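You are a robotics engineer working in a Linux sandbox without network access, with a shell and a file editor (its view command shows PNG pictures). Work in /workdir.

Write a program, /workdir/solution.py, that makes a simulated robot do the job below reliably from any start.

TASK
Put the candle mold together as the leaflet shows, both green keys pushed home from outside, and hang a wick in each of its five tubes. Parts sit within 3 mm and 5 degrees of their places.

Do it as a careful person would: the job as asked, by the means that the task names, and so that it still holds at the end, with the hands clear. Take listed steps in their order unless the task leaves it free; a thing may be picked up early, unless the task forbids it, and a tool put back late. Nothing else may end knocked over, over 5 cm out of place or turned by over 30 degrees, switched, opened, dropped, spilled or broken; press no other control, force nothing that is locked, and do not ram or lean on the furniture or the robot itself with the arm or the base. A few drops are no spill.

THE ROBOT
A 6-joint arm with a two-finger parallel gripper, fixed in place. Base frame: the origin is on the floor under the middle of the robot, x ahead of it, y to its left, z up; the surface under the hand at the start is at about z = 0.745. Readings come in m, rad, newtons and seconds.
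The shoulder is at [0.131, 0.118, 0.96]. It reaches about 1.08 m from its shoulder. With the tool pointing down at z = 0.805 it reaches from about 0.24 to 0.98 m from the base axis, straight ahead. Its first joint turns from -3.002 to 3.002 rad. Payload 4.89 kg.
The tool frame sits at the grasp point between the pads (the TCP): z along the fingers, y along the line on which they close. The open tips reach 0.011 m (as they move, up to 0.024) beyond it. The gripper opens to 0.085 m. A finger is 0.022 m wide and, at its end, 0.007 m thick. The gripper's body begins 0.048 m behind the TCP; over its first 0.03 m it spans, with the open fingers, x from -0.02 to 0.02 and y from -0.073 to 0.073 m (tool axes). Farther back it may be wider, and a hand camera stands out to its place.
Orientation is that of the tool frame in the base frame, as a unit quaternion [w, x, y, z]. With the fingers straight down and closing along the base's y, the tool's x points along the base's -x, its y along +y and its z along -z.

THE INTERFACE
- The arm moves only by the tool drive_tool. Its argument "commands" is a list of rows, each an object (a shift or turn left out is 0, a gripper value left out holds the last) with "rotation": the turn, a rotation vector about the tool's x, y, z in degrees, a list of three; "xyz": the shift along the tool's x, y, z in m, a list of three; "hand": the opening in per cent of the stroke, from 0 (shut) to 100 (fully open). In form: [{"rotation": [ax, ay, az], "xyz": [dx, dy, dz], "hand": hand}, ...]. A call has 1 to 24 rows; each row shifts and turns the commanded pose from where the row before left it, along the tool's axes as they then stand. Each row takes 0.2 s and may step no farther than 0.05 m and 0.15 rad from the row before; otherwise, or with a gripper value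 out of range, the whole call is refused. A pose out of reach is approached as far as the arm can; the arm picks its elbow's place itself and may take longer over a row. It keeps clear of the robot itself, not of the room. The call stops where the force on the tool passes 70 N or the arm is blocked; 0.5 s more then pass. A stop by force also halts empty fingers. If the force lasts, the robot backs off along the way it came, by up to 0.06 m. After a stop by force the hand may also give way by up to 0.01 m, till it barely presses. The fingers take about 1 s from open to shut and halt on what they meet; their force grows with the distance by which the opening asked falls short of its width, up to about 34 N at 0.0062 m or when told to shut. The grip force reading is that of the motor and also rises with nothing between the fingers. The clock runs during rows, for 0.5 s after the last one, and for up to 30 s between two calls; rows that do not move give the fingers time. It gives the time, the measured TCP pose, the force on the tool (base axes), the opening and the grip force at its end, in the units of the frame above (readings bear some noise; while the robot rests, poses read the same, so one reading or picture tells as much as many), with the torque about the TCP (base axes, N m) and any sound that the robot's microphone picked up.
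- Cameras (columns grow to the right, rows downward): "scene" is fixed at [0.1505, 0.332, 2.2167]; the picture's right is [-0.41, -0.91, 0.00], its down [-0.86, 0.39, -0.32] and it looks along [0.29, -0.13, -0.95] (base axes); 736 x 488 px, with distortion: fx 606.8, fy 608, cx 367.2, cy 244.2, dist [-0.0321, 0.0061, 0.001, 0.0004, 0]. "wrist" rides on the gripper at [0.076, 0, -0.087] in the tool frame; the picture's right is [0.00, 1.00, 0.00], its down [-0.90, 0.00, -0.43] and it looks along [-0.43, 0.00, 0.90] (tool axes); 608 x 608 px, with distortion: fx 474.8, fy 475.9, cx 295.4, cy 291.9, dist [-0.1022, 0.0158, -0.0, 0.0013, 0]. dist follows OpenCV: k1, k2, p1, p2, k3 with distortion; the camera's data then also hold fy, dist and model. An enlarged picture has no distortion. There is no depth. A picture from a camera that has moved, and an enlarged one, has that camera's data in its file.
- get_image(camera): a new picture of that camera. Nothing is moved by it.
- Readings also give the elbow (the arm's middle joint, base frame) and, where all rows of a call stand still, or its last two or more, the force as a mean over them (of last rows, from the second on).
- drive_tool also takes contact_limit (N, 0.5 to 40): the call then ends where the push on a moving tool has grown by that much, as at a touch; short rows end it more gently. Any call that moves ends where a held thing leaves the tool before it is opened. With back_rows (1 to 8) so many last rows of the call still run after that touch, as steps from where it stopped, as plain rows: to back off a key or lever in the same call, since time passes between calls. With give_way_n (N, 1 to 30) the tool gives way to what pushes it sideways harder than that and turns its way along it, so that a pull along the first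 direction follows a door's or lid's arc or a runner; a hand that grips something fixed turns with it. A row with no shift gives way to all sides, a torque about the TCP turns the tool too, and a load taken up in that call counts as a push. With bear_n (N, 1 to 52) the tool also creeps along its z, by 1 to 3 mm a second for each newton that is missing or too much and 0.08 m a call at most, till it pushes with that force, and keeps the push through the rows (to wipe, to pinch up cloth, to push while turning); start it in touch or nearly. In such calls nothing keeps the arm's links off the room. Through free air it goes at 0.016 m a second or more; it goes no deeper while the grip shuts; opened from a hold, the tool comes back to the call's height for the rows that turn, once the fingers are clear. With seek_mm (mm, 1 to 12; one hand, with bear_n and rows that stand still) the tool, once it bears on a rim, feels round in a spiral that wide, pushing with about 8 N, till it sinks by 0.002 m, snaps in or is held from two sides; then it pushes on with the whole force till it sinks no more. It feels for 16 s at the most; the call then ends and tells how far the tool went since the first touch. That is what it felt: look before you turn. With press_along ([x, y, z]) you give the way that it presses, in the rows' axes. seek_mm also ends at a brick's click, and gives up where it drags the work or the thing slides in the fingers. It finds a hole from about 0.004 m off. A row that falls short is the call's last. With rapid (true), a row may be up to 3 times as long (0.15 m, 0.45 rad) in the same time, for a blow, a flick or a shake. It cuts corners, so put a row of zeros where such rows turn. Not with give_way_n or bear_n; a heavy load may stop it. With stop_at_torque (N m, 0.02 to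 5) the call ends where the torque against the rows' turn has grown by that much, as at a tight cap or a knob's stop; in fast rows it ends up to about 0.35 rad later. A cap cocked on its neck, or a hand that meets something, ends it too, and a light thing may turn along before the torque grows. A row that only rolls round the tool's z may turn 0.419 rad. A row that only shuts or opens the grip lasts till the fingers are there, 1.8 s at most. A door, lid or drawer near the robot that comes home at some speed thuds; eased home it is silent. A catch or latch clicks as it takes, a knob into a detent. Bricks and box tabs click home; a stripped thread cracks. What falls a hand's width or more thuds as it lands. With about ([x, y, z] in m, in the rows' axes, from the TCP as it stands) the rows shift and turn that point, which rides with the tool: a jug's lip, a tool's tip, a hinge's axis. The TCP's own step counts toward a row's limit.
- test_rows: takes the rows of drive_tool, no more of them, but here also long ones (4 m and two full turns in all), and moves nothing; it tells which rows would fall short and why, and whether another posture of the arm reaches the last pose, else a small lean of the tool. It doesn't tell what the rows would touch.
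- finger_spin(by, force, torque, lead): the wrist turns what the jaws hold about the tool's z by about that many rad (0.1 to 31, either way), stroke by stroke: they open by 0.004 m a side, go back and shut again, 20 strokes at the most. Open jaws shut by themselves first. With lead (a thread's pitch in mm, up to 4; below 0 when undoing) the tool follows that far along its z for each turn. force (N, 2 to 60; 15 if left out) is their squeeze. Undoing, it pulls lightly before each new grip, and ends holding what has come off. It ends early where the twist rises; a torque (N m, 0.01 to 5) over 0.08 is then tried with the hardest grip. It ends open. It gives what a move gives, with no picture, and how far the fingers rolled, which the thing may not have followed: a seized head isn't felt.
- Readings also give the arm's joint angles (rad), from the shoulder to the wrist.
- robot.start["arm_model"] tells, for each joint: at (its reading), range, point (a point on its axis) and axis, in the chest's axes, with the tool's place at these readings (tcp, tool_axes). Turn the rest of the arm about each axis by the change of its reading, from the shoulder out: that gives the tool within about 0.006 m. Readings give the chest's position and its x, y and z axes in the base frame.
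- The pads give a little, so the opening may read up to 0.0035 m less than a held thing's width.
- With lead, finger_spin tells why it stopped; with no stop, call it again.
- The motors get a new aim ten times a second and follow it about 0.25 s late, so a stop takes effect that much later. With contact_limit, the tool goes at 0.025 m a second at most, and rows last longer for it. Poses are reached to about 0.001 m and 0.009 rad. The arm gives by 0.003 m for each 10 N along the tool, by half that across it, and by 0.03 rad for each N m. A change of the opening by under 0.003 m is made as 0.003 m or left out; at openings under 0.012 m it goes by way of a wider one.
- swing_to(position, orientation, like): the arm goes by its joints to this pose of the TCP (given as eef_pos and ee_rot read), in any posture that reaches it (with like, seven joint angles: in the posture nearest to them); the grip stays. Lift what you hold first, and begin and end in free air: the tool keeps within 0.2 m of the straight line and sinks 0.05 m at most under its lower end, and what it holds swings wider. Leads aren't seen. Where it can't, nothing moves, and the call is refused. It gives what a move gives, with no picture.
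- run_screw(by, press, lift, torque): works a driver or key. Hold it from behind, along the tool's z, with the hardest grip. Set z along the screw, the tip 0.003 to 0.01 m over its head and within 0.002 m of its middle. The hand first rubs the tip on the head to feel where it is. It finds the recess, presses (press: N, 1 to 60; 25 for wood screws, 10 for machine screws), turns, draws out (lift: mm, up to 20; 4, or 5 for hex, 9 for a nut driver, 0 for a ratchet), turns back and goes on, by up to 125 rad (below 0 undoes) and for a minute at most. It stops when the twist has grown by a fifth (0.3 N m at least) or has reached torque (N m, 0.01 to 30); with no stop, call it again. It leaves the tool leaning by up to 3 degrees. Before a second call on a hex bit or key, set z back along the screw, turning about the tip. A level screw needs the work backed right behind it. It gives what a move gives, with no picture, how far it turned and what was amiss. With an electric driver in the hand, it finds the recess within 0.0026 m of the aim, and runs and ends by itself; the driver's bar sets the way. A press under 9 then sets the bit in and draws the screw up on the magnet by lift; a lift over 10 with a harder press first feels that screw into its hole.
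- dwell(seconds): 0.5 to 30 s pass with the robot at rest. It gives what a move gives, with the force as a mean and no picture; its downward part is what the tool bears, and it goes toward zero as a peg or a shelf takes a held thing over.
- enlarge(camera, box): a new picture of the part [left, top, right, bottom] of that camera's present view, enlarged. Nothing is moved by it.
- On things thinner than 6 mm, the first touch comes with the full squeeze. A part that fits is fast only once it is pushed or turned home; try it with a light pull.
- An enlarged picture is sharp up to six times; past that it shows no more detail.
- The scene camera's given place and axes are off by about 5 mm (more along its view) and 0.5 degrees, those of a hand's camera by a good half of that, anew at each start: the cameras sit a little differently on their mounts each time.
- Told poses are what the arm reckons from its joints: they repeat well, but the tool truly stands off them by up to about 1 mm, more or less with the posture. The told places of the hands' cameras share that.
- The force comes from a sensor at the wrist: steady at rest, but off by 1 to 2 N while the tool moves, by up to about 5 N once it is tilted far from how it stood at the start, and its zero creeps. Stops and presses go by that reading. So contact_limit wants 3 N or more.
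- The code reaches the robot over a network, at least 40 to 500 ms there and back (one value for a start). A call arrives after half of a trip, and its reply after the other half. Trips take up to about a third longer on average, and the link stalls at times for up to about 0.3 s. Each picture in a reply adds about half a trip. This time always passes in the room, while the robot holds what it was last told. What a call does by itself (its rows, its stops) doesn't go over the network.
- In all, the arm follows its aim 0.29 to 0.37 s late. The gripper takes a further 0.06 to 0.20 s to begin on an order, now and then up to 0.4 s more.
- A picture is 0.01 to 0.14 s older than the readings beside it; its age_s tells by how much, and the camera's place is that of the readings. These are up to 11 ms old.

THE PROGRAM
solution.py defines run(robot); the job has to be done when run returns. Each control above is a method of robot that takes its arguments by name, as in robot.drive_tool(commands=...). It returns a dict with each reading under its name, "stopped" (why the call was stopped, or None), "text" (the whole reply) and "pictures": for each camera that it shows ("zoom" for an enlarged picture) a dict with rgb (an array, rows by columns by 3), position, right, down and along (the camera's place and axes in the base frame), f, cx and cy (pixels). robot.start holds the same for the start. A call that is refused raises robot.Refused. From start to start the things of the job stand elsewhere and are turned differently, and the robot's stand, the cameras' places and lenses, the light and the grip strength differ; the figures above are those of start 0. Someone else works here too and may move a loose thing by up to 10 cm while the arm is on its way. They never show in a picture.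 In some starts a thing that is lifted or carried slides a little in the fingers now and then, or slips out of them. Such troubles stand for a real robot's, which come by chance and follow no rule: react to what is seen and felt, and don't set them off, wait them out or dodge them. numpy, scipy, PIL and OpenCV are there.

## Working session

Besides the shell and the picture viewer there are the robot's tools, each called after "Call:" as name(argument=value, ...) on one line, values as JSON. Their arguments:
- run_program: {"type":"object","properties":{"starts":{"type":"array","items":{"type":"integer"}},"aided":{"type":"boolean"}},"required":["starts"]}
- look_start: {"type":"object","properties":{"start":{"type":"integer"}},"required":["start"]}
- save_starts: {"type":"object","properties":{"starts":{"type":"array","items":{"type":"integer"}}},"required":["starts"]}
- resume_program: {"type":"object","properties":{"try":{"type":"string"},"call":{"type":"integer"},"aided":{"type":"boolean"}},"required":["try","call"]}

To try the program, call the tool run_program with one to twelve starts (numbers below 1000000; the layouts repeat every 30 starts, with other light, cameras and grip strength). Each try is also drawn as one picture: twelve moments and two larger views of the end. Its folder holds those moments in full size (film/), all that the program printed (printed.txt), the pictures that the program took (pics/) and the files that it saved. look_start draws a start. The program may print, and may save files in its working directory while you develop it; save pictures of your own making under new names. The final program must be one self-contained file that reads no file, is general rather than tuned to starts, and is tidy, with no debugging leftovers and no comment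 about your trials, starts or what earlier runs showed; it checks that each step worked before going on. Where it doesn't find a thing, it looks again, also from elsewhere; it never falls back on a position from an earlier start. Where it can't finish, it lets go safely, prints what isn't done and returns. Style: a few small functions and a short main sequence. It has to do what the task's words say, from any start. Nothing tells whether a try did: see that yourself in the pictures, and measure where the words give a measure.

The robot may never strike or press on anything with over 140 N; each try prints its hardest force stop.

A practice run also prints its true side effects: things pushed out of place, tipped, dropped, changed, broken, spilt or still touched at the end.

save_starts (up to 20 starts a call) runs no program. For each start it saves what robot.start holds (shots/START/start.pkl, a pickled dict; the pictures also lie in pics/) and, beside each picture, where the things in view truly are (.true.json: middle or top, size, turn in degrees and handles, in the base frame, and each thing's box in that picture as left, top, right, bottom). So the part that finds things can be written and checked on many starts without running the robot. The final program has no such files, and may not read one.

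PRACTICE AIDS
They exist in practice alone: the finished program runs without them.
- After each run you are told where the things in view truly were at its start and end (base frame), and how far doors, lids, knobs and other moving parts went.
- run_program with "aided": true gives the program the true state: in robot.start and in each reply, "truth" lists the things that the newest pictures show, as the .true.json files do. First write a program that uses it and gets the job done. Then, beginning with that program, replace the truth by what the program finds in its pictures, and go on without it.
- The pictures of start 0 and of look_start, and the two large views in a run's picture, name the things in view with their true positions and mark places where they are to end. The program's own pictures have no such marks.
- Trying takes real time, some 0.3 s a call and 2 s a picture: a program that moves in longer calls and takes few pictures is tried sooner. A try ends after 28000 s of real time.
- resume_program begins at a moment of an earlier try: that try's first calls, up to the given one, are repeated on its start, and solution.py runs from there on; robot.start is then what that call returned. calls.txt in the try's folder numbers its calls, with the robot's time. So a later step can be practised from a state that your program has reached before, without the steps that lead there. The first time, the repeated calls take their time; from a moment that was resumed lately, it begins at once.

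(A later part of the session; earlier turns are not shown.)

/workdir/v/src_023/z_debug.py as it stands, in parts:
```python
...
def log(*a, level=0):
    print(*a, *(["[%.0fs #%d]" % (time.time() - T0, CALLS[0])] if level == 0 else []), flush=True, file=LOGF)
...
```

Call:
run_program(starts=[60,61,62,63,64,65,66,67,68,69,70,71])

```text
start 60: the program ran to its end; ended at 1155 s after 535 calls; force stops 0; side effects: none; picture: runs/024_start60/film.png
truly, at the start (base frame, m): soapstone mold base middle [0.583, 0.112, 0.754], turned 82.0 degrees; rubber tip cup middle [0.591, 0.442, 0.765], turned -157.0 degrees; tin candle tube middle [0.769, 0.534, 0.765], turned 127.0 degrees; waxed wick middle [0.718, -0.098, 0.82], turned 6.0 degrees; rubber tip cup middle [0.506, 0.476, 0.753], turned -94.0 degrees; tin candle tube middle [0.528, 0.326, 0.81], turned -81.0 degrees; waxed wick middle [0.723, -0.147, 0.82], turned 6.0 degrees; rubber tip cup middle [0.598, 0.371, 0.765], turned 88.0 degrees; tin candle tube middle [0.572, 0.299, 0.81], turned 89.0 degrees; waxed wick middle [0.728, -0.197, 0.82], turned 6.0 degrees; rubber tip cup middle [0.54, 0.394, 0.765], turned -19.0 degrees; tin candle tube middle [0.667, 0.418, 0.81], turned -152.0 degrees; waxed wick middle [0.733, -0.247, 0.82], turned 6.0 degrees; rubber tip cup middle [0.64, 0.32, 0.765], turned -90.0 degrees; tin candle tube middle [0.72, 0.32, 0.814], turned -90.0 degrees; waxed wick middle [0.738, -0.297, 0.82], turned 6.0 degrees
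truly, at the end (base frame, m): soapstone mold base middle [0.583, 0.112, 0.754], turned 82.0 degrees; rubber tip cup middle [0.578, 0.077, 0.763], turned -137.0 degrees; tin candle tube middle [0.592, 0.183, 0.812], turned -120.0 degrees; waxed wick middle [0.583, 0.112, 0.83], turned -7.0 degrees; rubber tip cup middle [0.573, 0.041, 0.763], turned -87.0 degrees; tin candle tube middle [0.578, 0.076, 0.812], turned -59.0 degrees; waxed wick middle [0.574, 0.041, 0.83], turned -8.0 degrees; rubber tip cup middle [0.588, 0.148, 0.763], turned -107.0 degrees; tin candle tube middle [0.574, 0.04, 0.812], turned 134.0 degrees; waxed wick middle [0.592, 0.184, 0.83], turned -7.0 degrees; rubber tip cup middle [0.592, 0.184, 0.763], turned -1.0 degrees; tin candle tube middle [0.583, 0.113, 0.812], turned -138.0 degrees; waxed wick middle [0.589, 0.148, 0.83], turned -8.0 degrees; rubber tip cup middle [0.582, 0.113, 0.763], turned 1.0 degrees; tin candle tube middle [0.588, 0.148, 0.812], turned -59.0 degrees; waxed wick middle [0.58, 0.076, 0.83], turned -8.0 degrees
The mold is together and all five wicks hang in it.

start 61: the program ran to its end; ended at 1250 s after 566 calls; force stops 0; side effects: none; picture: runs/024_start61/film.png
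truly, at the start (base frame, m): soapstone mold base middle [0.691, 0.008, 0.754], turned -13.0 degrees; rubber tip cup middle [0.586, 0.351, 0.753], turned -153.0 degrees; tin candle tube middle [0.643, 0.195, 0.81], turned -101.0 degrees; waxed wick middle [0.82, -0.2, 0.82], turned 0.0 degrees; rubber tip cup middle [0.744, 0.4, 0.765], turned -14.0 degrees; tin candle tube middle [0.82, 0.37, 0.814], turned -90.0 degrees; waxed wick middle [0.82, -0.25, 0.82], turned 0.0 degrees; rubber tip cup middle [0.576, 0.418, 0.753], turned -164.0 degrees; tin candle tube middle [0.82, 0.32, 0.814], turned -90.0 degrees; waxed wick middle [0.82, -0.3, 0.82], turned 0.0 degrees; rubber tip cup middle [0.673, 0.354, 0.765], turned 55.0 degrees; tin candle tube middle [0.755, 0.192, 0.81], turned -155.0 degrees; waxed wick middle [0.82, -0.35, 0.82], turned 0.0 degrees; rubber tip cup middle [0.775, 0.316, 0.765], turned 54.0 degrees; tin candle tube middle [0.693, 0.222, 0.81], turned 116.0 degrees; waxed wick middle [0.82, -0.4, 0.82], turned 0.0 degrees
truly, at the end (base frame, m): soapstone mold base middle [0.691, 0.008, 0.754], turned -13.0 degrees; tin candle tube middle [0.692, 0.009, 0.812], turned -111.0 degrees; waxed wick middle [0.761, -0.007, 0.83], turned 77.0 degrees; tin candle tube middle [0.657, 0.017, 0.812], turned -110.0 degrees; waxed wick middle [0.727, 0.001, 0.83], turned 77.0 degrees; tin candle tube middle [0.728, 0.001, 0.812], turned -150.0 degrees; waxed wick middle [0.622, 0.024, 0.83], turned 77.0 degrees; tin candle tube middle [0.623, 0.024, 0.812], turned -170.0 degrees; waxed wick middle [0.691, 0.01, 0.83], turned 77.0 degrees; rubber tip cup middle [0.622, 0.024, 0.763], turned -124.0 degrees; tin candle tube middle [0.761, -0.008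, 0.812], turned 97.0 degrees; waxed wick middle [0.656, 0.017, 0.83], turned 77.0 degrees; walnut post middle [0.797, -0.016, 0.814], turned -13.0 degrees; green wooden key middle [0.799, -0.017, 0.863], turned -13.0 degrees; walnut post middle [0.587, 0.032, 0.814], turned 167.0 degrees; green wooden key middle [0.585, 0.033, 0.863], turned 167.0 degrees
Setback: the hand was stopped: stopped in row 20: the held thing left the tool; the commanded pose is now the measured one.
The mold is together and all five wicks hang in it.

start 62: the program ran to its end; ended at 1237 s after 534 calls; force stops 0; side effects: none; picture: runs/024_start62/film.png
truly, at the start (base frame, m): soapstone mold base middle [0.588, 0.091, 0.754], turned -27.0 degrees; rubber tip cup middle [0.64, 0.52, 0.765], turned -90.0 degrees; tin candle tube middle [0.72, 0.52, 0.814], turned -90.0 degrees; waxed wick middle [0.728, -0.121, 0.82], turned -3.0 degrees; rubber tip cup middle [0.472, 0.409, 0.753], turned 44.0 degrees; tin candle tube middle [0.672, 0.382, 0.81], turned -138.0 degrees; waxed wick middle [0.725, -0.171, 0.82], turned -3.0 degrees; rubber tip cup middle [0.626, 0.444, 0.765], turned -63.0 degrees; tin candle tube middle [0.72, 0.42, 0.814], turned -90.0 degrees; waxed wick middle [0.723, -0.221, 0.82], turned -3.0 degrees; rubber tip cup middle [0.509, 0.361, 0.758], turned -52.0 degrees; tin candle tube middle [0.583, 0.29, 0.81], turned -74.0 degrees; waxed wick middle [0.721, -0.271, 0.82], turned -3.0 degrees; rubber tip cup middle [0.64, 0.32, 0.765], turned -90.0 degrees; tin candle tube middle [0.695, 0.355, 0.769], turned 78.0 degrees; waxed wick middle [0.718, -0.321, 0.82], turned -3.0 degrees
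truly, at the end (base frame, m): soapstone mold base middle [0.589, 0.091, 0.754], turned -27.0 degrees; tin candle tube middle [0.557, 0.107, 0.812], turned -109.0 degrees; waxed wick middle [0.654, 0.059, 0.83], turned 64.0 degrees; tin candle tube middle [0.589, 0.091, 0.812], turned -154.0 degrees; waxed wick middle [0.589, 0.091, 0.83], turned 63.0 degrees; tin candle tube middle [0.622, 0.076, 0.812], turned -108.0 degrees; waxed wick middle [0.525, 0.123, 0.83], turned 64.0 degrees; tin candle tube middle [0.653, 0.059, 0.812], turned -110.0 degrees; waxed wick middle [0.621, 0.076, 0.83], turned 63.0 degrees; tin candle tube middle [0.524, 0.123, 0.812], turned 177.0 degrees; waxed wick middle [0.557, 0.108, 0.83], turned 64.0 degrees; walnut post middle [0.685, 0.043, 0.814], turned 154.0 degrees; green wooden key middle [0.687, 0.043, 0.863], turned -26.0 degrees; walnut post middle [0.492, 0.139, 0.814], turned -26.0 degrees; green wooden key middle [0.491, 0.14, 0.863], turned 154.0 degrees; oak top plank middle [0.589, 0.091, 0.848], turned -26.0 degrees
Setback: the fingers did not close on the cup.
Setback: a key is not where it was.
Setback: no tube can be taken.
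The mold is together and all five wicks hang in it.

start 63: the program ran to its end; ended at 1145 s after 512 calls; force stops 0; side effects: none; picture: runs/024_start63/film.png
truly, at the start (base frame, m): soapstone mold base middle [0.589, 0.099, 0.754], turned 8.0 degrees; rubber tip cup middle [0.469, 0.47, 0.753], turned 65.0 degrees; tin candle tube middle [0.73, 0.565, 0.814], turned -92.0 degrees; waxed wick middle [0.716, -0.051, 0.82], turned 0.0 degrees; rubber tip cup middle [0.65, 0.555, 0.765], turned 143.0 degrees; tin candle tube middle [0.674, 0.374, 0.81], turned -173.0 degrees; waxed wick middle [0.715, -0.101, 0.82], turned 0.0 degrees; rubber tip cup middle [0.566, 0.513, 0.765], turned -178.0 degrees; tin candle tube middle [0.68, 0.464, 0.81], turned -168.0 degrees; waxed wick middle [0.715, -0.151, 0.82], turned 0.0 degrees; rubber tip cup middle [0.645, 0.418, 0.765], turned -92.0 degrees; tin candle tube middle [0.538, 0.373, 0.81], turned 41.0 degrees; waxed wick middle [0.715, -0.201, 0.82], turned 0.0 degrees; rubber tip cup middle [0.621, 0.377, 0.765], turned -119.0 degrees; tin candle tube middle [0.723, 0.365, 0.814], turned -92.0 degrees; waxed wick middle [0.714, -0.251, 0.82], turned 0.0 degrees
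truly, at the end (base frame, m): soapstone mold base middle [0.589, 0.099, 0.754], turned 8.0 degrees; tin candle tube middle [0.661, 0.109, 0.812], turned -121.0 degrees; waxed wick middle [0.554, 0.093, 0.83], turned 98.0 degrees; tin candle tube middle [0.59, 0.098, 0.812], turned 179.0 degrees; waxed wick middle [0.589, 0.099, 0.83], turned 99.0 degrees; tin candle tube middle [0.518, 0.088, 0.812], turned -172.0 degrees; waxed wick middle [0.625, 0.104, 0.83], turned 98.0 degrees; tin candle tube middle [0.555, 0.094, 0.812], turned 31.0 degrees; waxed wick middle [0.519, 0.088, 0.83], turned 98.0 degrees; tin candle tube middle [0.625, 0.105, 0.812], turned -104.0 degrees; waxed wick middle [0.66, 0.11, 0.83], turned 98.0 degrees; walnut post middle [0.696, 0.114, 0.814], turned 8.0 degrees; green wooden key middle [0.698, 0.115, 0.863], turned 8.0 degrees; walnut post middle [0.482, 0.083, 0.814], turned -172.0 degrees; green wooden key middle [0.481, 0.082, 0.863], turned -172.0 degrees; oak top plank middle [0.589, 0.098, 0.848], turned 8.0 degrees
The mold is together and all five wicks hang in it.

start 64: the program ran to its end; ended at 1195 s after 529 calls; force stops 0; side effects: none; picture: runs/024_start64/film.png
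truly, at the start (base frame, m): soapstone mold base middle [0.609, 0.113, 0.754], turned -18.0 degrees; rubber tip cup middle [0.64, 0.47, 0.765], turned -90.0 degrees; tin candle tube middle [0.72, 0.47, 0.814], turned -90.0 degrees; waxed wick middle [0.692, -0.139, 0.82], turned 18.0 degrees; rubber tip cup middle [0.505, 0.377, 0.757], turned 88.0 degrees; tin candle tube middle [0.68, 0.422, 0.81], turned -86.0 degrees; waxed wick middle [0.708, -0.187, 0.82], turned 18.0 degrees; rubber tip cup middle [0.64, 0.37, 0.765], turned -90.0 degrees; tin candle tube middle [0.72, 0.37, 0.814], turned -90.0 degrees; waxed wick middle [0.723, -0.234, 0.82], turned 18.0 degrees; rubber tip cup middle [0.484, 0.443, 0.753], turned 102.0 degrees; tin candle tube middle [0.72, 0.32, 0.814], turned -90.0 degrees; waxed wick middle [0.739, -0.282, 0.82], turned 18.0 degrees; rubber tip cup middle [0.613, 0.249, 0.765], turned -169.0 degrees; tin candle tube middle [0.665, 0.319, 0.81], turned -101.0 degrees; waxed wick middle [0.755, -0.329, 0.82], turned 18.0 degrees
truly, at the end (base frame, m): soapstone mold base middle [0.609, 0.113, 0.754], turned -18.0 degrees; tin candle tube middle [0.609, 0.114, 0.812], turned -101.0 degrees; waxed wick middle [0.643, 0.103, 0.83], turned 72.0 degrees; tin candle tube middle [0.542, 0.136, 0.812], turned -71.0 degrees; waxed wick middle [0.54, 0.136, 0.83], turned 72.0 degrees; tin candle tube middle [0.576, 0.125, 0.812], turned -100.0 degrees; waxed wick middle [0.575, 0.125, 0.83], turned 72.0 degrees; tin candle tube middle [0.644, 0.103, 0.812], turned -145.0 degrees; waxed wick middle [0.609, 0.115, 0.83], turned 72.0 degrees; tin candle tube middle [0.678, 0.091, 0.812], turned -117.0 degrees; waxed wick middle [0.677,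 0.093, 0.83], turned 72.0 degrees; walnut post middle [0.506, 0.147, 0.814], turned -18.0 degrees; green wooden key middle [0.505, 0.147, 0.863], turned 162.0 degrees; walnut post middle [0.711, 0.081, 0.814], turned 162.0 degrees; green wooden key middle [0.713, 0.08, 0.863], turned -18.0 degrees; oak top plank middle [0.609, 0.114, 0.848], turned 162.0 degrees
Setback: a cup is not where it was.
Setback: the hand was stopped: stopped in row 11: the held thing left the tool; the commanded pose is now the measured one.
The mold is together and all five wicks hang in it.

start 65: the program ran to its end; ended at 1033 s after 483 calls; force stops 0; side effects: none; picture: runs/024_start65/film.png
truly, at the start (base frame, m): soapstone mold base middle [0.448, 0.589, 0.754], turned 53.0 degrees; rubber tip cup middle [0.078, 0.722, 0.753], turned -34.0 degrees; tin candle tube middle [0.154, 0.908, 0.81], turned -94.0 degrees; waxed wick middle [0.678, 0.521, 0.82], turned 40.0 degrees; rubber tip cup middle [0.13, 0.776, 0.765], turned 146.0 degrees; tin candle tube middle [0.215, 0.867, 0.81], turned -105.0 degrees; waxed wick middle [0.71, 0.483, 0.82], turned 40.0 degrees; rubber tip cup middle [0.138, 0.715, 0.753], turned -141.0 degrees; tin candle tube middle [0.227, 0.691, 0.81], turned 12.0 degrees; waxed wick middle [0.742, 0.445, 0.82], turned 40.0 degrees; rubber tip cup middle [0.229, 0.776, 0.765], turned -5.0 degrees; tin candle tube middle [0.262, 0.839, 0.81], turned -133.0 degrees; waxed wick middle [0.775, 0.407, 0.82], turned 40.0 degrees; rubber tip cup middle [0.297, 0.779, 0.765], turned 134.0 degrees; tin candle tube middle [0.353, 0.806, 0.814], turned -45.0 degrees; waxed wick middle [0.807, 0.369, 0.82], turned 40.0 degrees
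truly, at the end (base frame, m): soapstone mold base middle [0.448, 0.589, 0.754], turned 53.0 degrees; tin candle tube middle [0.469, 0.619, 0.812], turned -125.0 degrees; waxed wick middle [0.403, 0.533, 0.83], turned -37.0 degrees; tin candle tube middle [0.426, 0.561, 0.812], turned -60.0 degrees; waxed wick middle [0.468, 0.618, 0.83], turned -37.0 degrees; tin candle tube middle [0.405, 0.532, 0.812], turned -14.0 degrees; waxed wick middle [0.491, 0.647, 0.83], turned -37.0 degrees; tin candle tube middle [0.448, 0.589, 0.812], turned -126.0 degrees; waxed wick middle [0.449, 0.589, 0.83], turned -37.0 degrees; tin candle tube middle [0.491, 0.646, 0.812], turned -60.0 degrees; waxed wick middle [0.426, 0.561, 0.83], turned -37.0 degrees; walnut post middle [0.513, 0.675, 0.814], turned -127.0 degrees; green wooden key middle [0.514, 0.677, 0.863], turned 53.0 degrees; walnut post middle [0.383, 0.503, 0.814], turned 53.0 degrees; green wooden key middle [0.382, 0.502, 0.863], turned -127.0 degrees; oak top plank middle [0.448, 0.59, 0.848], turned 53.0 degrees
The mold is together and all five wicks hang in it.

start 66: the program ran to its end; ended at 1256 s after 539 calls; force stops 0; side effects: none; picture: runs/024_start66/film.png
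truly, at the start (base frame, m): soapstone mold base middle [0.645, 0.083, 0.754], turned 157.0 degrees; rubber tip cup middle [0.627, 0.476, 0.765], turned -85.0 degrees; tin candle tube middle [0.675, 0.503, 0.81], turned 95.0 degrees; waxed wick middle [0.709, -0.093, 0.82], turned 6.0 degrees; rubber tip cup middle [0.529, 0.449, 0.765], turned 166.0 degrees; tin candle tube middle [0.722, 0.461, 0.814], turned -94.0 degrees; waxed wick middle [0.714, -0.142, 0.82], turned 6.0 degrees; rubber tip cup middle [0.464, 0.384, 0.753], turned -36.0 degrees; tin candle tube middle [0.675, 0.408, 0.81], turned -136.0 degrees; waxed wick middle [0.719, -0.192, 0.82], turned 6.0 degrees; rubber tip cup middle [0.583, 0.454, 0.765], turned 5.0 degrees; tin candle tube middle [0.55, 0.323, 0.81], turned -115.0 degrees; waxed wick middle [0.724, -0.242, 0.82], turned 6.0 degrees; rubber tip cup middle [0.661, 0.288, 0.765], turned -112.0 degrees; tin candle tube middle [0.71, 0.311, 0.814], turned -94.0 degrees; waxed wick middle [0.729, -0.292, 0.82], turned 6.0 degrees
truly, at the end (base frame, m): soapstone mold base middle [0.645, 0.083, 0.754], turned 157.0 degrees; tin candle tube middle [0.612, 0.097, 0.812], turned 74.0 degrees; waxed wick middle [0.645, 0.083, 0.83], turned 67.0 degrees; tin candle tube middle [0.678, 0.069, 0.812], turned -105.0 degrees; waxed wick middle [0.712, 0.056, 0.83], turned 67.0 degrees; tin candle tube middle [0.644, 0.083, 0.812], turned -134.0 degrees; waxed wick middle [0.613, 0.098, 0.83], turned 67.0 degrees; tin candle tube middle [0.711, 0.055, 0.812], turned -132.0 degrees; waxed wick middle [0.579, 0.111, 0.83], turned 67.0 degrees; tin candle tube middle [0.578, 0.111, 0.812], turned -114.0 degrees; waxed wick middle [0.678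, 0.068, 0.83], turned 67.0 degrees; walnut post middle [0.744, 0.041, 0.814], turned -23.0 degrees; green wooden key middle [0.544, 0.126, 0.863], turned 157.0 degrees; walnut post middle [0.546, 0.125, 0.814], turned -23.0 degrees; green wooden key middle [0.746, 0.04, 0.863], turned -23.0 degrees; oak top plank middle [0.645, 0.082, 0.848], turned -23.0 degrees
Setback: the hand was stopped: stopped in row 9: the held thing left the tool; the commanded pose is now the measured one.
The mold is together and all five wicks hang in it.

start 67: the program ran to its end; ended at 1071 s after 508 calls; force stops 0; side effects: none; picture: runs/024_start67/film.png
truly, at the start (base frame, m): soapstone mold base middle [0.647, 0.075, 0.754], turned -24.0 degrees; rubber tip cup middle [0.64, 0.52, 0.765], turned -90.0 degrees; tin candle tube middle [0.536, 0.324, 0.81], turned -22.0 degrees; waxed wick middle [0.721, -0.113, 0.82], turned -2.0 degrees; rubber tip cup middle [0.579, 0.465, 0.765], turned 10.0 degrees; tin candle tube middle [0.596, 0.521, 0.81], turned 58.0 degrees; waxed wick middle [0.719, -0.163, 0.82], turned -2.0 degrees; rubber tip cup middle [0.523, 0.416, 0.765], turned 85.0 degrees; tin candle tube middle [0.684, 0.418, 0.81], turned -150.0 degrees; waxed wick middle [0.717, -0.213, 0.82], turned -2.0 degrees; rubber tip cup middle [0.602, 0.369, 0.765], turned -67.0 degrees; tin candle tube middle [0.72, 0.37, 0.814], turned -90.0 degrees; waxed wick middle [0.715, -0.263, 0.82], turned -2.0 degrees; rubber tip cup middle [0.606, 0.326, 0.765], turned -176.0 degrees; tin candle tube middle [0.72, 0.32, 0.814], turned -90.0 degrees; waxed wick middle [0.713, -0.313, 0.82], turned -2.0 degrees
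truly, at the end (base frame, m): soapstone mold base middle [0.647, 0.075, 0.754], turned -24.0 degrees; tin candle tube middle [0.648, 0.075, 0.812], turned -51.0 degrees; waxed wick middle [0.583, 0.105, 0.83], turned 67.0 degrees; tin candle tube middle [0.583, 0.104, 0.812], turned 20.0 degrees; waxed wick middle [0.648, 0.075, 0.83], turned 67.0 degrees; tin candle tube middle [0.714, 0.047, 0.812], turned -153.0 degrees; waxed wick middle [0.714, 0.048, 0.83], turned 67.0 degrees; tin candle tube middle [0.614, 0.089, 0.812], turned -151.0 degrees; waxed wick middle [0.615, 0.09, 0.83], turned 66.0 degrees; tin candle tube middle [0.681, 0.061, 0.812], turned -106.0 degrees; waxed wick middle [0.681, 0.061, 0.83], turned 67.0 degrees; walnut post middle [0.549, 0.118, 0.814], turned 156.0 degrees; green wooden key middle [0.748, 0.032, 0.863], turned -24.0 degrees; walnut post middle [0.746, 0.032, 0.814], turned -24.0 degrees; green wooden key middle [0.547, 0.119, 0.863], turned 156.0 degrees; oak top plank middle [0.648, 0.075, 0.848], turned -24.0 degrees
Setback: the hand was stopped: stopped in row 6: the held thing left the tool; the commanded pose is now the measured one.
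Setback: the hand was stopped: stopped in row 5: the held thing left the tool; the commanded pose is now the measured one.
The mold is together and all five wicks hang in it.

start 68: the program ran to its end; ended at 1144 s after 525 calls; force stops 0; side effects: none; picture: runs/024_start68/film.png
truly, at the start (base frame, m): soapstone mold base middle [0.488, 0.49, 0.754], turned 85.0 degrees; rubber tip cup middle [0.167, 0.686, 0.757], turned 130.0 degrees; tin candle tube middle [0.195, 0.809, 0.81], turned 27.0 degrees; waxed wick middle [0.717, 0.446, 0.82], turned 46.0 degrees; rubber tip cup middle [0.233, 0.756, 0.765], turned 113.0 degrees; tin candle tube middle [0.31, 0.764, 0.81], turned 47.0 degrees; waxed wick middle [0.753, 0.411, 0.82], turned 46.0 degrees; rubber tip cup middle [0.256, 0.803, 0.765], turned -148.0 degrees; tin candle tube middle [0.354, 0.806, 0.814], turned -45.0 degrees; waxed wick middle [0.789, 0.377, 0.82], turned 46.0 degrees; rubber tip cup middle [0.211, 0.587, 0.753], turned -147.0 degrees; tin candle tube middle [0.368, 0.689, 0.81], turned -100.0 degrees; waxed wick middle [0.825, 0.342, 0.82], turned 46.0 degrees; rubber tip cup middle [0.346, 0.641, 0.765], turned 82.0 degrees; tin candle tube middle [0.424, 0.735, 0.814], turned -45.0 degrees; waxed wick middle [0.861, 0.307, 0.82], turned 46.0 degrees
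truly, at the end (base frame, m): soapstone mold base middle [0.488, 0.49, 0.754], turned 85.0 degrees; rubber tip cup middle [0.496, 0.562, 0.763], turned -173.0 degrees; tin candle tube middle [0.492, 0.526, 0.812], turned -12.0 degrees; waxed wick middle [0.489, 0.49, 0.83], turned -5.0 degrees; rubber tip cup middle [0.485, 0.455, 0.763], turned 171.0 degrees; tin candle tube middle [0.483, 0.419, 0.812], turned 31.0 degrees; waxed wick middle [0.482, 0.419, 0.83], turned -5.0 degrees; rubber tip cup middle [0.492, 0.527, 0.763], turned -85.0 degrees; tin candle tube middle [0.495, 0.562, 0.812], turned -42.0 degrees; waxed wick middle [0.483, 0.455, 0.83], turned -5.0 degrees; rubber tip cup middle [0.489, 0.491, 0.763], turned 117.0 degrees; tin candle tube middle [0.485, 0.456, 0.812], turned -112.0 degrees; waxed wick middle [0.496, 0.563, 0.83], turned -6.0 degrees; rubber tip cup middle [0.482, 0.419, 0.763], turned -158.0 degrees; tin candle tube middle [0.489, 0.491, 0.812], turned -58.0 degrees; waxed wick middle [0.493, 0.526, 0.83], turned -5.0 degrees
Setback: the hand was stopped: stopped in row 5: the held thing left the tool; the commanded pose is now the measured one.
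The mold is together and all five wicks hang in it.

start 69: the program ran to its end; ended at 1356 s after 538 calls; force stops 0; side effects: none; picture: runs/024_start69/film.png
truly, at the start (base frame, m): soapstone mold base middle [0.535, 0.518, 0.754], turned 57.0 degrees; rubber tip cup middle [0.153, 0.704, 0.753], turned -171.0 degrees; tin candle tube middle [0.414, 0.694, 0.81], turned -17.0 degrees; waxed wick middle [0.679, 0.46, 0.82], turned 51.0 degrees; rubber tip cup middle [0.303, 0.771, 0.765], turned 160.0 degrees; tin candle tube middle [0.346, 0.735, 0.81], turned 55.0 degrees; waxed wick middle [0.718, 0.429, 0.82], turned 51.0 degrees; rubber tip cup middle [0.216, 0.687, 0.765], turned -135.0 degrees; tin candle tube middle [0.354, 0.806, 0.814], turned -45.0 degrees; waxed wick middle [0.757, 0.398, 0.82], turned 51.0 degrees; rubber tip cup middle [0.213, 0.775, 0.765], turned 105.0 degrees; tin candle tube middle [0.389, 0.771, 0.814], turned -45.0 degrees; waxed wick middle [0.796, 0.367, 0.82], turned 51.0 degrees; rubber tip cup middle [0.324, 0.614, 0.765], turned -17.0 degrees; tin candle tube middle [0.366, 0.658, 0.81], turned 134.0 degrees; waxed wick middle [0.835, 0.335, 0.82], turned 51.0 degrees
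truly, at the end (base frame, m): soapstone mold base middle [0.535, 0.518, 0.754], turned 57.0 degrees; tin candle tube middle [0.576, 0.58, 0.812], turned -25.0 degrees; waxed wick middle [0.575, 0.578, 0.83], turned -33.0 degrees; tin candle tube middle [0.517, 0.488, 0.812], turned 29.0 degrees; waxed wick middle [0.498, 0.458, 0.83], turned -33.0 degrees; tin candle tube middle [0.498, 0.458, 0.812], turned -127.0 degrees; waxed wick middle [0.556, 0.548, 0.83], turned -33.0 degrees; tin candle tube middle [0.537, 0.518, 0.812], turned -70.0 degrees; waxed wick middle [0.538, 0.517, 0.83], turned -33.0 degrees; tin candle tube middle [0.556, 0.549, 0.812], turned 109.0 degrees; waxed wick middle [0.518, 0.487, 0.83], turned -33.0 degrees; walnut post middle [0.595, 0.609, 0.814], turned 57.0 degrees; green wooden key middle [0.596, 0.61, 0.863], turned 57.0 degrees; walnut post middle [0.477, 0.428, 0.814], turned 57.0 degrees; green wooden key middle [0.477, 0.427, 0.863], turned -123.0 degrees; oak top plank middle [0.536, 0.519, 0.848], turned 57.0 degrees
Setback: the hand was stopped: stopped in row 5: the held thing left the tool; the commanded pose is now the measured one.
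Setback: the hand was stopped: stopped in row 5: the held thing left the tool; the commanded pose is now the measured one.
The mold is together and all five wicks hang in it.

start 70: the program ran to its end; ended at 1272 s after 519 calls; force stops 0; side effects: none; picture: runs/024_start70/film.png
truly, at the start (base frame, m): soapstone mold base middle [0.684, 0.137, 0.754], turned 138.0 degrees; rubber tip cup middle [0.656, 0.543, 0.765], turned -18.0 degrees; tin candle tube middle [0.77, 0.42, 0.814], turned -96.0 degrees; waxed wick middle [0.769, -0.055, 0.82], turned 5.0 degrees; rubber tip cup middle [0.583, 0.472, 0.765], turned 87.0 degrees; tin candle tube middle [0.704, 0.368, 0.81], turned 123.0 degrees; waxed wick middle [0.773, -0.105, 0.82], turned 5.0 degrees; rubber tip cup middle [0.513, 0.541, 0.753], turned 27.0 degrees; tin candle tube middle [0.72, 0.549, 0.81], turned -75.0 degrees; waxed wick middle [0.778, -0.155, 0.82], turned 5.0 degrees; rubber tip cup middle [0.627, 0.46, 0.765], turned -62.0 degrees; tin candle tube middle [0.625, 0.372, 0.81], turned -149.0 degrees; waxed wick middle [0.782, -0.205, 0.82], turned 5.0 degrees; rubber tip cup middle [0.719, 0.427, 0.765], turned 146.0 degrees; tin candle tube middle [0.77, 0.37, 0.814], turned -90.0 degrees; waxed wick middle [0.786, -0.255, 0.82], turned 5.0 degrees
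truly, at the end (base frame, m): soapstone mold base middle [0.684, 0.137, 0.754], turned 138.0 degrees; tin candle tube middle [0.684, 0.136, 0.812], turned -170.0 degrees; waxed wick middle [0.684, 0.136, 0.83], turned 48.0 degrees; tin candle tube middle [0.711, 0.112, 0.812], turned 78.0 degrees; waxed wick middle [0.657, 0.161, 0.83], turned 48.0 degrees; tin candle tube middle [0.659, 0.161, 0.812], turned -110.0 degrees; waxed wick middle [0.631, 0.185, 0.83], turned 48.0 degrees; tin candle tube middle [0.738, 0.088, 0.812], turned 166.0 degrees; waxed wick middle [0.737, 0.087, 0.83], turned 48.0 degrees; tin candle tube middle [0.63, 0.185, 0.812], turned -125.0 degrees; waxed wick middle [0.71, 0.112, 0.83], turned 48.0 degrees; walnut post middle [0.604, 0.209, 0.814], turned 138.0 degrees; green wooden key middle [0.765, 0.063, 0.863], turned -42.0 degrees; walnut post middle [0.764, 0.064, 0.814], turned 138.0 degrees; green wooden key middle [0.603, 0.21, 0.863], turned 138.0 degrees; oak top plank middle [0.684, 0.137, 0.848], turned -43.0 degrees
Setback: a key is not where it was.
Setback: the hand was stopped: stopped in row 5: the held thing left the tool; the commanded pose is now the measured one.
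The mold is together and all five wicks hang in it.

start 71: the program ran to its end; ended at 1309 s after 565 calls; force stops 0; side effects: none; picture: runs/024_start71/film.png
truly, at the start (base frame, m): soapstone mold base middle [0.579, -0.169, 0.754], turned 169.0 degrees; rubber tip cup middle [0.579, 0.106, 0.765], turned 46.0 degrees; tin candle tube middle [0.722, 0.219, 0.814], turned -92.0 degrees; waxed wick middle [0.688, -0.368, 0.82], turned 13.0 degrees; rubber tip cup middle [0.627, 0.065, 0.765], turned 93.0 degrees; tin candle tube middle [0.655, 0.004, 0.81], turned 117.0 degrees; waxed wick middle [0.7, -0.417, 0.82], turned 13.0 degrees; rubber tip cup middle [0.505, 0.102, 0.757], turned -92.0 degrees; tin candle tube middle [0.676, 0.168, 0.81], turned 168.0 degrees; waxed wick middle [0.712, -0.466, 0.82], turned 13.0 degrees; rubber tip cup middle [0.507, 0.16, 0.753], turned -5.0 degrees; tin candle tube middle [0.72, 0.07, 0.814], turned -90.0 degrees; waxed wick middle [0.723, -0.514, 0.82], turned 13.0 degrees; rubber tip cup middle [0.569, -0.006, 0.765], turned -46.0 degrees; tin candle tube middle [0.72, 0.02, 0.814], turned -90.0 degrees; waxed wick middle [0.735, -0.563, 0.82], turned 13.0 degrees
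truly, at the end (base frame, m): soapstone mold base middle [0.579, -0.169, 0.754], turned 169.0 degrees; tin candle tube middle [0.545, -0.163, 0.812], turned -123.0 degrees; waxed wick middle [0.579, -0.17, 0.83], turned -100.0 degrees; tin candle tube middle [0.58, -0.169, 0.812], turned 102.0 degrees; waxed wick middle [0.544, -0.163, 0.83], turned -101.0 degrees; tin candle tube middle [0.509, -0.155, 0.812], turned 146.0 degrees; waxed wick middle [0.509, -0.157, 0.83], turned -101.0 degrees; tin candle tube middle [0.651, -0.182, 0.812], turned -168.0 degrees; waxed wick middle [0.651, -0.183, 0.83], turned -103.0 degrees; tin candle tube middle [0.615, -0.176, 0.812], turned -104.0 degrees; waxed wick middle [0.615, -0.177, 0.83], turned -100.0 degrees; walnut post middle [0.474, -0.148, 0.814], turned -11.0 degrees; green wooden key middle [0.472, -0.149, 0.863], turned 169.0 degrees; walnut post middle [0.685, -0.19, 0.814], turned -11.0 degrees; green wooden key middle [0.687, -0.189, 0.863], turned -11.0 degrees; oak top plank middle [0.58, -0.169, 0.848], turned 169.0 degrees
Setback: a cup is not where it was.
The mold is together and all five wicks hang in it.
```

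```bash
cd /workdir; ls runs/024_start69 | grep -v pkl; ls runs/024_start69/film | head -30; grep "set down" runs/024_start69/log.txt | cut -c1-140
```

```text
calls.txt
film
film.png
log.txt
pics
printed.txt
solution.py
00_0s.png
01_43s.png
02_74s.png
03_150s.png
04_240s.png
05_308s.png
06_441s.png
07_553s.png
08_774s.png
09_1062s.png
10_1180s.png
11_1356s.png
  set down cup [497, 456, 762] tilt 0 slot None [-71.8  -0.2  -8. ] 0.0 deg [308s #55]
  set down cup [517, 486, 762] tilt 0 slot None [-35.9  -0.2  -8. ] 0.0 deg [385s #74]
  set down cup [537, 516, 762] tilt 0 slot None [ 0.3 -0.6 -8. ] 0.0 deg [472s #93]
  set down cup [555, 546, 762] tilt 0 slot None [35.   0.4 -8. ] 0.0 deg [569s #112]
  set down cup [575, 577, 762] tilt 0 slot None [72.3 -0.4 -8. ] 0.0 deg [668s #131]
  set down post [596, 607, 813] tilt 0 slot None [108.4  -0.4   0. ] 0.1 deg [838s #189]
  set down post [478, 427, 813] tilt 0 slot None [-107.2   -0.1    0. ] 0.4 deg [902s #209]
  set down plate [536, 517, 847] tilt 0 slot None [ 0.7  0.3 90. ] 0.1 deg [1011s #236]
  set down key [636, 87, 754] tilt 0 slot None [-300.4 -317.7  -18. ] 0.5 deg [1202s #260]
  set down key [597, 608, 862] tilt 0 slot None [115.4  -0.5  90. ] 0.2 deg [1277s #280]
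  set down key [630, 83, 754] tilt 0 slot None [-313.4 -311.6  -18. ] 0.2 deg [1376s #298]
  set down key [477, 425, 862] tilt 0 slot None [-114.2   -0.1   90. ] 0.1 deg [1443s #318]
  set down tube [498, 457, 811] tilt 0 slot None [-71.1  -0.7  -4. ] 0.0 deg [1578s #359]
  set down tube [517, 487, 811] tilt 0 slot None [-34.9  -0.5  -4. ] 0.0 deg [1635s #378]
  set down tube [537, 517, 811] tilt 0 slot None [ 0.6 -0.5 -4. ] 0.0 deg [1705s #397]
  set down tube [556, 547, 811] tilt 0 slot None [36.4 -0.1 -4. ] 0.0 deg [1766s #416]
  set down tube [577, 578, 811] tilt 0 slot None [73.5 -1.1 -4. ] 0.0 deg [1833s #435]
  set down wick [499, 456, 829] tilt 0 slot None [-71.1  -2.2 102. ] 0.1 deg [1898s #458]
  set down wick [519, 485, 829] tilt 0 slot None [-36.   -2.2 102. ] 0.3 deg [1960s #477]
  set down wick [538, 515, 829] tilt 0 slot None [  0.3  -1.8 102. ] 0.1 deg [2030s #496]
  set down wick [556, 546, 829] tilt 0 slot None [ 35.5  -0.1 102. ] 0.3 deg [2082s #515]
  set down wick [576, 576, 829] tilt 0 slot None [ 71.8   0.4 102. ] 0.2 deg [2137s #534]
```

```bash
cd /workdir; python3 - <<'E'
import re,glob,numpy as np
R={}
for f in sorted(glob.glob('runs/02[34]_start*/log.txt')):
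    for l in open(f):
        m=re.match(r'\s+set down (\w+) \[.*?\] tilt (\d+) slot \w+ \[(.*?)\] ([\d.]+) deg',l)
        if m:
            k=m[1]; v=np.array(m[3].split(),float)
            xs={'cup':[-72,-36,0,36,72],'tube':[-72,-36,0,36,72],'wick':[-72,-36,0,36,72],'post':[-108,108],'plate':[0],'key':[-114,114]}[k]
            x=min(xs,key=lambda x:abs(x-v[0]))
            if abs(v[0]-x)<10 and abs(v[1])<10: R.setdefault(k,[]).append((v[0]-x,v[1],float(m[4]),f.split('/')[1]))
for k,r in R.items():
    a=np.array([x[:3] for x in r]); d=np.hypot(a[:,0],a[:,1])
    print(k,len(a),'rms',np.sqrt((a**2).mean(0)).round(2),'pcts',np.percentile(d,[50,90,97,100]).round(1),[ (x[3][-2:],round(x[0],1),x[1]) for x,dd in zip(r,d) if dd>1.8])
E
```

```text
cup 120 rms [0.43 0.42 0.  ] pcts [0.5 0.9 1.  1.1] []
post 48 rms [0.51 0.35 0.63] pcts [0.5 0.8 1.3 1.5] []
plate 24 rms [0.43 0.23 0.16] pcts [0.4 0.7 0.8 0.9] []
key 47 rms [1.47 0.38 0.33] pcts [1.1 2.4 2.8 3.4] [('48', np.float64(-3.4), np.float64(0.3)), ('51', np.float64(-2.8), np.float64(-0.1)), ('54', np.float64(2.7), np.float64(0.3)), ('55', np.float64(2.2), np.float64(0.5)), ('56', np.float64(2.0), np.float64(0.0)), ('56', np.float64(-1.8), np.float64(0.1)), ('57', np.float64(-2.8), np.float64(0.4)), ('58', np.float64(-1.9), np.float64(-0.2)), ('60', np.float64(-1.8), np.float64(0.3)), ('60', np.float64(2.5), np.float64(0.4)), ('61', np.float64(-2.2), np.float64(-0.0)), ('62', np.float64(2.0), np.float64(-0.2)), ('63', np.float64(-2.2), np.float64(0.0)), ('68', np.float64(1.9), np.float64(-0.0))]
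tube 120 rms [0.77 0.61 0.  ] pcts [0.9 1.4 1.6 2.1] [('59', np.float64(-2.1), np.float64(0.3)), ('69', np.float64(1.5), np.float64(-1.1)), ('70', np.float64(-1.3), np.float64(-1.6))]
wick 120 rms [0.4  0.88 0.32] pcts [0.6 1.7 2.3 2.5] [('50', np.float64(1.2), np.float64(-2.2)), ('52', np.float64(-0.2), np.float64(-1.9)), ('54', np.float64(-0.4), np.float64(-2.4)), ('54', np.float64(0.0), np.float64(-1.9)), ('60', np.float64(-0.2), np.float64(-2.2)), ('60', np.float64(0.2), np.float64(-2.1)), ('65', np.float64(-0.3), np.float64(-2.4)), ('69', np.float64(0.9), np.float64(-2.2)), ('69', np.float64(0.0), np.float64(-2.2)), ('69', np.float64(0.3), np.float64(-1.8)), ('71', np.float64(-0.4), np.float64(1.8))]
```

```bash
cd /workdir; for s in 69 54; do echo == $s; awk '/plan wick/{p=1} p' runs/02[34]_start$s/log.txt | grep -E "plan wick|track wick|held wick|anchor|gripped|home:|set down" | cut -c1-150 | head -42; done
```

```text
== 69
plan wick [718, 427, 820] tilt 0 slot None cost 0.11 tip [0.  0.  3.5] slant 0 way 1 [1843s #439]
  track wick [ 0.2 -0.3  0. ] 0.0 deg, score 1.22
  track wick [-0.3  0.   0. ] 0.1 deg, score 1.30
  gripped 8.7 of 9.0, off -0.0 -0.3
  held wick [-0.4 -0.2 -0. ] [ 0.  -0.5 -0. ] score 1.22
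  held wick [-0.4 -0.1 -0.2] [-0.  -0.5 -0. ] score 1.14
  anchor base [-0.  0.  0.] 0.00 deg 118 0.75
  held wick [-0.3 -0.1 -0.6] [-0.  -0.7 -0. ] score 1.08
  anchor base [-0.1  0.2  0. ] 0.00 deg 118 0.76
  home: short by 2.2 F [-0.1 -0.2  0.6] stopped
  track wick [ 2.3 -0.5  0. ] 0.1 deg, score 1.32
  set down wick [499, 456, 829] tilt 0 slot None [-71.1  -2.2 102. ] 0.1 deg [1898s #458]
plan wick [835, 333, 820] tilt 0 slot None cost 0.12 tip [0.  0.  3.5] slant 0 way 1 [1899s #458]
  track wick [ 0.2 -0.2  0. ] 0.6 deg, score 1.23
  track wick [-0.2 -0.1  0. ] 0.0 deg, score 1.31
  gripped 8.7 of 9.0, off 0.0 0.0
  held wick [-0.5 -0.1 -0.2] [-0.  -0.8 -0. ] score 1.33
  held wick [-0.5  0.   0. ] [ 0.  -0.7  0. ] score 1.24
  anchor base [ 0.1 -0.3  0. ] 0.00 deg 118 0.77
  held wick [-0.5 -0.   0. ] [ 0.  -0.7 -0. ] score 1.20
  anchor base [ 1.1 -0.4  0. ] 0.00 deg 118 0.77
  home: short by 1.1 F [-0.6 -0.1  1. ] stopped
  track wick [ 1.8 -1.2  0. ] 0.3 deg, score 1.33
  set down wick [519, 485, 829] tilt 0 slot None [-36.   -2.2 102. ] 0.3 deg [1960s #477]
plan wick [797, 365, 820] tilt 0 slot None cost 0.15 tip [0.  0.  3.5] slant 0 way 1 [1960s #477]
  track wick [-0.3 -0.2  0. ] 0.0 deg, score 1.29
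  track wick [0.2 0.1 0. ] 0.4 deg, score 1.35
  gripped 8.7 of 9.0, off -0.1 0.9
  held wick [-0.5 -0.2 -0.3] [ 0.  -0.7 -0. ] score 1.21
  held wick [ 1.1 -0.1  1.3] [ 0.  -0.8 -0. ] score 1.14
  anchor base [-0.1  0.2  0. ] 0.00 deg 118 0.81
  held wick [ 1.2 -0.1  1.3] [ 0.  -0.7 -0. ] score 1.03
  anchor base [-0.1  0.   0. ] 0.00 deg 118 0.79
  home: short by 3.6 F [-1.2  0.1  1. ] stopped
  track wick [ 1.6 -0.7  0. ] 0.1 deg, score 1.28
  set down wick [538, 515, 829] tilt 0 slot None [  0.3  -1.8 102. ] 0.1 deg [2030s #496]
plan wick [758, 396, 820] tilt 0 slot None cost 0.14 tip [0.  0.  3.5] slant 0 way 1 [2030s #496]
  track wick [-0.3 -0.4  0. ] 0.5 deg, score 1.23
  track wick [ 0. -0.  0.] 0.1 deg, score 1.30
  gripped 8.7 of 9.0, off 0.1 0.0
  held wick [-0.2 -0.3  0.1] [-0.  -0.4 -0. ] score 1.28
  held wick [-0.2 -0.   0. ] [ 0.  -0.4 -0. ] score 1.27
== 54
plan wick [769, -251, 821] tilt 0 slot None cost 0.01 tip [0.  0.  3.5] slant 0 way 1 [1388s #387]
  track wick [0.3 0.5 0. ] 0.3 deg, score 1.18
  track wick [-1. -0.  0.] 0.3 deg, score 1.30
  gripped 8.7 of 9.0, off 0.4 0.8
  held wick [ 0.  -0.2  0.3] [-0.  -0.5 -0. ] score 1.23
  held wick [ 0.1 -0.5  0.3] [-0.  -0.4 -0. ] score 1.30
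  anchor base [0.1 0.7 0. ] 0.00 deg 123 0.92
  held wick [ 0.1 -0.4  0.3] [ 0.  -0.5 -0. ] score 1.28
  anchor base [0.1 0.1 0. ] 0.00 deg 120 0.91
  home: short by 2.6 F [-1.1  0.1  1.4] stopped
  track wick [1.3 0.7 0. ] 0.3 deg, score 1.29
  set down wick [710, 37, 828] tilt 0 slot None [-71.7  -1.5 102. ] 0.3 deg [1432s #406]
plan wick [769, -301, 821] tilt 0 slot None cost 0.01 tip [0.  0.  3.5] slant 0 way 1 [1432s #406]
  track wick [0.4 0.1 0. ] 0.6 deg, score 1.21
  track wick [-1.1  0.2  0. ] 0.3 deg, score 1.25
  gripped 8.7 of 9.0, off 0.4 -0.6
  held wick [-0.3 -0.2  0.3] [ 0.  -0.9  0. ] score 1.26
  held wick [ 0.7 -0.1  0.3] [-0.   0.2  0. ] score 1.31
  anchor base [ 0.3 -0.2  0. ] 0.00 deg 123 0.93
  held wick [-0.3 -0.   0.3] [ 0.  -0.9  0. ] score 1.30
  anchor base [-0.4  0.3  0. ] 0.00 deg 123 0.93
  home: short by 3.5 F [-1.1  0.8  1.1] stopped
  track wick [2.4 0.3 0. ] 0.0 deg, score 1.31
  set down wick [700, 71, 828] tilt 0 slot None [-36.4  -2.4 102. ] 0.0 deg [1479s #425]
plan wick [770, -102, 820] tilt 0 slot None cost 0.05 tip [0.  0.  3.5] slant 0 way 1 [1479s #425]
  track wick [-0.1  0.7  0. ] 0.6 deg, score 1.13
  track wick [-0.4  0.7  0. ] 0.1 deg, score 1.31
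  gripped 8.7 of 9.0, off -0.3 -0.2
  held wick [ 0.1 -0.4  0.3] [-0.  -0.4 -0. ] score 1.26
  held wick [ 0.3 -0.2  0.3] [-0.  -0.2  0. ] score 1.31
  anchor base [-0.  -0.2  0. ] 0.00 deg 123 0.92
  held wick [ 0.2 -0.2  0.3] [-0.  -0.3 -0. ] score 1.23
  anchor base [0.4 0.2 0. ] 0.00 deg 123 0.93
  home: short by 1.7 F [-0.3  0.6  0.7] stopped
  track wick [1.8 0.6 0. ] 0.2 deg, score 1.25
  set down wick [689, 106, 828] tilt 0 slot None [  0.   -1.9 102. ] 0.2 deg [1520s #444]
plan wick [770, -152, 820] tilt 0 slot None cost 0.02 tip [0.  0.  3.5] slant 0 way 1 [1520s #444]
  track wick [0.3 0.9 0. ] 0.1 deg, score 1.21
  track wick [-1.   0.2  0. ] 0.0 deg, score 1.30
  gripped 8.7 of 9.0, off 1.1 -0.5
  held wick [-0.6 -0.2  0.1] [-0.  -0.8 -0. ] score 1.30
  held wick [-0.5 -0.2  0.1] [ 0.  -0.8 -0. ] score 1.34
```

```bash
cd /workdir; for s in 69 54; do echo == $s; awk '/plan wick/{p=1} p' runs/02[34]_start$s/log.txt | grep -B12 "set down wick" | cut -c1-130 | head -42; done
```

```text
== 69
    drive 5  off [ 0.7 -0.1  0.6] 0.21 F [ 0.5 -0.2  0.3] 
    look #452
  held wick [-0.3 -0.1 -0.6] [-0.  -0.7 -0. ] score 1.08
  anchor base [-0.1  0.2  0. ] 0.00 deg 118 0.76
    drive 3  off [-0.4  0.2 -0.1] 0.13 F [-0.1 -0.6  0.1] 
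    drive 22 {'contact_limit': 6} off [0.8 0.2 0.1] 0.13 F [ 0.4 -0.1  0.3] 
    drive 10 {'contact_limit': 6} off [1.1 0.3 7.2] 0.13 F [-0.1 -0.2  0.6] stopped in row 8: the force on the tool changed by as 
  home: short by 2.2 F [-0.1 -0.2  0.6] stopped
    grip 17.0 -> 16.8 F [-0.1 -0.4  0.1] 
    drive 8  off [-0.3 -0.3 -0.4] 0.00 F [ 0.2 -0.5  0.3] 
    look #458
  track wick [ 2.3 -0.5  0. ] 0.1 deg, score 1.32
  set down wick [499, 456, 829] tilt 0 slot None [-71.1  -2.2 102. ] 0.1 deg [1898s #458]
--
    drive 5  off [ 0.1  0.2 -0.1] 0.22 F [-0.2 -0.3  0. ] 
    look #471
  held wick [-0.5 -0.   0. ] [ 0.  -0.7 -0. ] score 1.20
  anchor base [ 1.1 -0.4  0. ] 0.00 deg 118 0.77
    drive 3  off [-0.2  0.4 -0.3] 0.22 F [ 0.9 -0.4 -0.2] 
    drive 22 {'contact_limit': 6} off [ 0.5 -0.2  0. ] 0.22 F [ 0.1 -0.3  0.5] 
    drive 10 {'contact_limit': 6} off [ 1.3 -0.5  6.1] 0.30 F [-0.6 -0.1  1. ] stopped in row 9: the force on the tool changed by 
  home: short by 1.1 F [-0.6 -0.1  1. ] stopped
    grip 17.0 -> 16.8 F [-0.4 -0.2  0.4] 
    drive 8  off [-0.4 -0.1  0.2] 0.00 F [ 0.  -0.8 -0.2] 
    look #477
  track wick [ 1.8 -1.2  0. ] 0.3 deg, score 1.33
  set down wick [519, 485, 829] tilt 0 slot None [-36.   -2.2 102. ] 0.3 deg [1960s #477]
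--
    drive 5  off [-0.1  0.3  0.4] 0.45 F [-0.3 -0.5 -0.4] 
    look #490
  held wick [ 1.2 -0.1  1.3] [ 0.  -0.7 -0. ] score 1.03
  anchor base [-0.1  0.   0. ] 0.00 deg 118 0.79
    drive 3  off [-0.   0.2  0.1] 0.41 F [ 0.1 -0.8  0.2] 
    drive 22 {'contact_limit': 6} off [ 0.6 -0.2  0.7] 0.41 F [0.2 0.1 1.9] 
    drive 10 {'contact_limit': 6} off [0.9 0.  8.6] 0.41 F [-1.2  0.1  1. ] stopped in row 7: the force on the tool changed by as 
  home: short by 3.6 F [-1.2  0.1  1. ] stopped
    grip 17.0 -> 16.8 F [-0.3 -0.5  0. ] 
    drive 8  off [-0.3 -0.1 -0.2] 0.36 F [ 0.3 -0.2  0. ] 
    look #496
  track wick [ 1.6 -0.7  0. ] 0.1 deg, score 1.28
  set down wick [538, 515, 829] tilt 0 slot None [  0.3  -1.8 102. ] 0.1 deg [2030s #496]
--
== 54
    drive 5  off [0.6 0.5 0.2] 0.21 F [-0.7  0.7  0.6] 
    look #400
  held wick [ 0.1 -0.4  0.3] [ 0.  -0.5 -0. ] score 1.28
  anchor base [0.1 0.1 0. ] 0.00 deg 120 0.91
    drive 3  off [-0.6 -0.2 -0.3] 0.33 F [-0.7  0.3  0.1] 
    drive 22 {'contact_limit': 6} off [-0.3 -0.1  0.4] 0.33 F [-0.2  0.   0.3] 
    drive 10 {'contact_limit': 6} off [-0.4  0.   7.6] 0.33 F [-1.1  0.1  1.4] stopped in row 7: the force on the tool changed by 
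  home: short by 2.6 F [-1.1  0.1  1.4] stopped
    grip 17.0 -> 17.3 F [-0.8  0.1  0.6] 
    drive 8  off [-0.7 -0.5  0.4] 0.00 F [-0.3 -0.1  0. ] 
    look #406
  track wick [1.3 0.7 0. ] 0.3 deg, score 1.29
  set down wick [710, 37, 828] tilt 0 slot None [-71.7  -1.5 102. ] 0.3 deg [1432s #406]
--
    drive 5  off [0.3 0.1 0.9] 0.21 F [-0.5  0.2  0.6] 
    look #419
  held wick [-0.3 -0.   0.3] [ 0.  -0.9  0. ] score 1.30
  anchor base [-0.4  0.3  0. ] 0.00 deg 123 0.93
    drive 3  off [ 0.6 -0.5 -0.1] 0.17 F [-0.3  0.5  0.4] 
    drive 22 {'contact_limit': 6} off [1.1 0.3 0.4] 0.17 F [-1.   0.8  1. ] 
    drive 10 {'contact_limit': 6} off [ 1.  -0.2  8.5] 0.26 F [-1.1  0.8  1.1] stopped in row 7: the force on the tool changed by 
  home: short by 3.5 F [-1.1  0.8  1.1] stopped
    grip 17.0 -> 17.3 F [-0.6  1.   0.1] 
    drive 8  off [ 0.   0.  -0.3] 0.00 F [-0.6  0.7 -0.1] 
    look #425
  track wick [2.4 0.3 0. ] 0.0 deg, score 1.31
  set down wick [700, 71, 828] tilt 0 slot None [-36.4  -2.4 102. ] 0.0 deg [1479s #425]
--
    drive 5  off [-0.1  0.5 -0.7] 0.25 F [-0.3  0.7  0.6] 
    look #438
  held wick [ 0.2 -0.2  0.3] [-0.  -0.3 -0. ] score 1.23
  anchor base [0.4 0.2 0. ] 0.00 deg 123 0.93
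    drive 3  off [-0.1  0.5 -0.3] 0.23 F [-1.   0.7  0.8] 
    drive 22 {'contact_limit': 6} off [-0.2  0.4 -0.6] 0.23 F [-1.2  0.3 -0.1] 
    drive 10 {'contact_limit': 6} off [0.4 0.4 6.7] 0.30 F [-0.3  0.6  0.7] stopped in row 9: the force on the tool changed by as 
  home: short by 1.7 F [-0.3  0.6  0.7] stopped
    grip 17.0 -> 17.3 F [-0.5  0.3  0.2] 
    drive 8  off [-0.9  0.5  0.2] 0.00 F [-1.   0.3 -0.7] 
    look #444
  track wick [1.8 0.6 0. ] 0.2 deg, score 1.25
  set down wick [689, 106, 828] tilt 0 slot None [  0.   -1.9 102. ] 0.2 deg [1520s #444]
--
```

```bash
cd /workdir; python3 - <<'E'
import re,glob,numpy as np
out=[];ins=[]
for f in sorted(glob.glob('runs/02[34]_start*/log.txt')):
    D={}
    for l in open(f):
        m=re.match(r'\s+set down (tube|wick) \[.*?\] tilt (\d+) slot \w+ \[(.*?)\] ([\d.]+) deg',l)
        if m:
            v=np.array(m[3].split(),float); x=min([-72,-36,0,36,72],key=lambda x:abs(x-v[0]))
            if abs(v[0]-x)<10 and abs(v[1])<10: D[m[1],x]=v[:2]-(x,0)
        m=re.match(r'\s+inspect (tube|wick) (\d) ([\d.]+) \[(.*?)\]',l)
        if m: D['i'+m[1],int(m[2])*36-72]=np.array(m[4].split(),float)
    for x in (-72,-36,0,36,72):
        if ('itube',x) in D and ('iwick',x) in D:
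            w=D['iwick',x]; w=np.array([-w[1],w[0]])
            out.append([*D['tube',x],*D['wick',x],*D['itube',x],*w])
a=np.array(out); print(len(a))
for n,d in (('wick-tube at set down',a[:,2:4]-a[:,:2]),('final tube',a[:,4:6]),('final wick',a[:,6:8]),('final wick - tube',a[:,6:8]-a[:,4:6]),('tube final - setdown',a[:,4:6]-a[:,:2]),('wick final - setdown',a[:,6:8]-a[:,2:4])):
    print(n,np.sqrt((d**2).mean(0)).round(2),np.percentile(np.hypot(*d.T),[50,90,97,100]).round(1))
E
```

```text
120
wick-tube at set down [0.86 0.86] [1.  1.8 2.1 2.7]
final tube [0.61 0.84] [1.  1.5 1.7 1.7]
final wick [0.51 1.18] [1.1 1.9 2.1 2.3]
final wick - tube [0.6  1.01] [0.9 1.7 2.4 2.6]
tube final - setdown [0.54 0.64] [0.5 1.3 1.7 2.6]
wick final - setdown [0.42 1.22] [1.  1.8 2.6 3.5]
```

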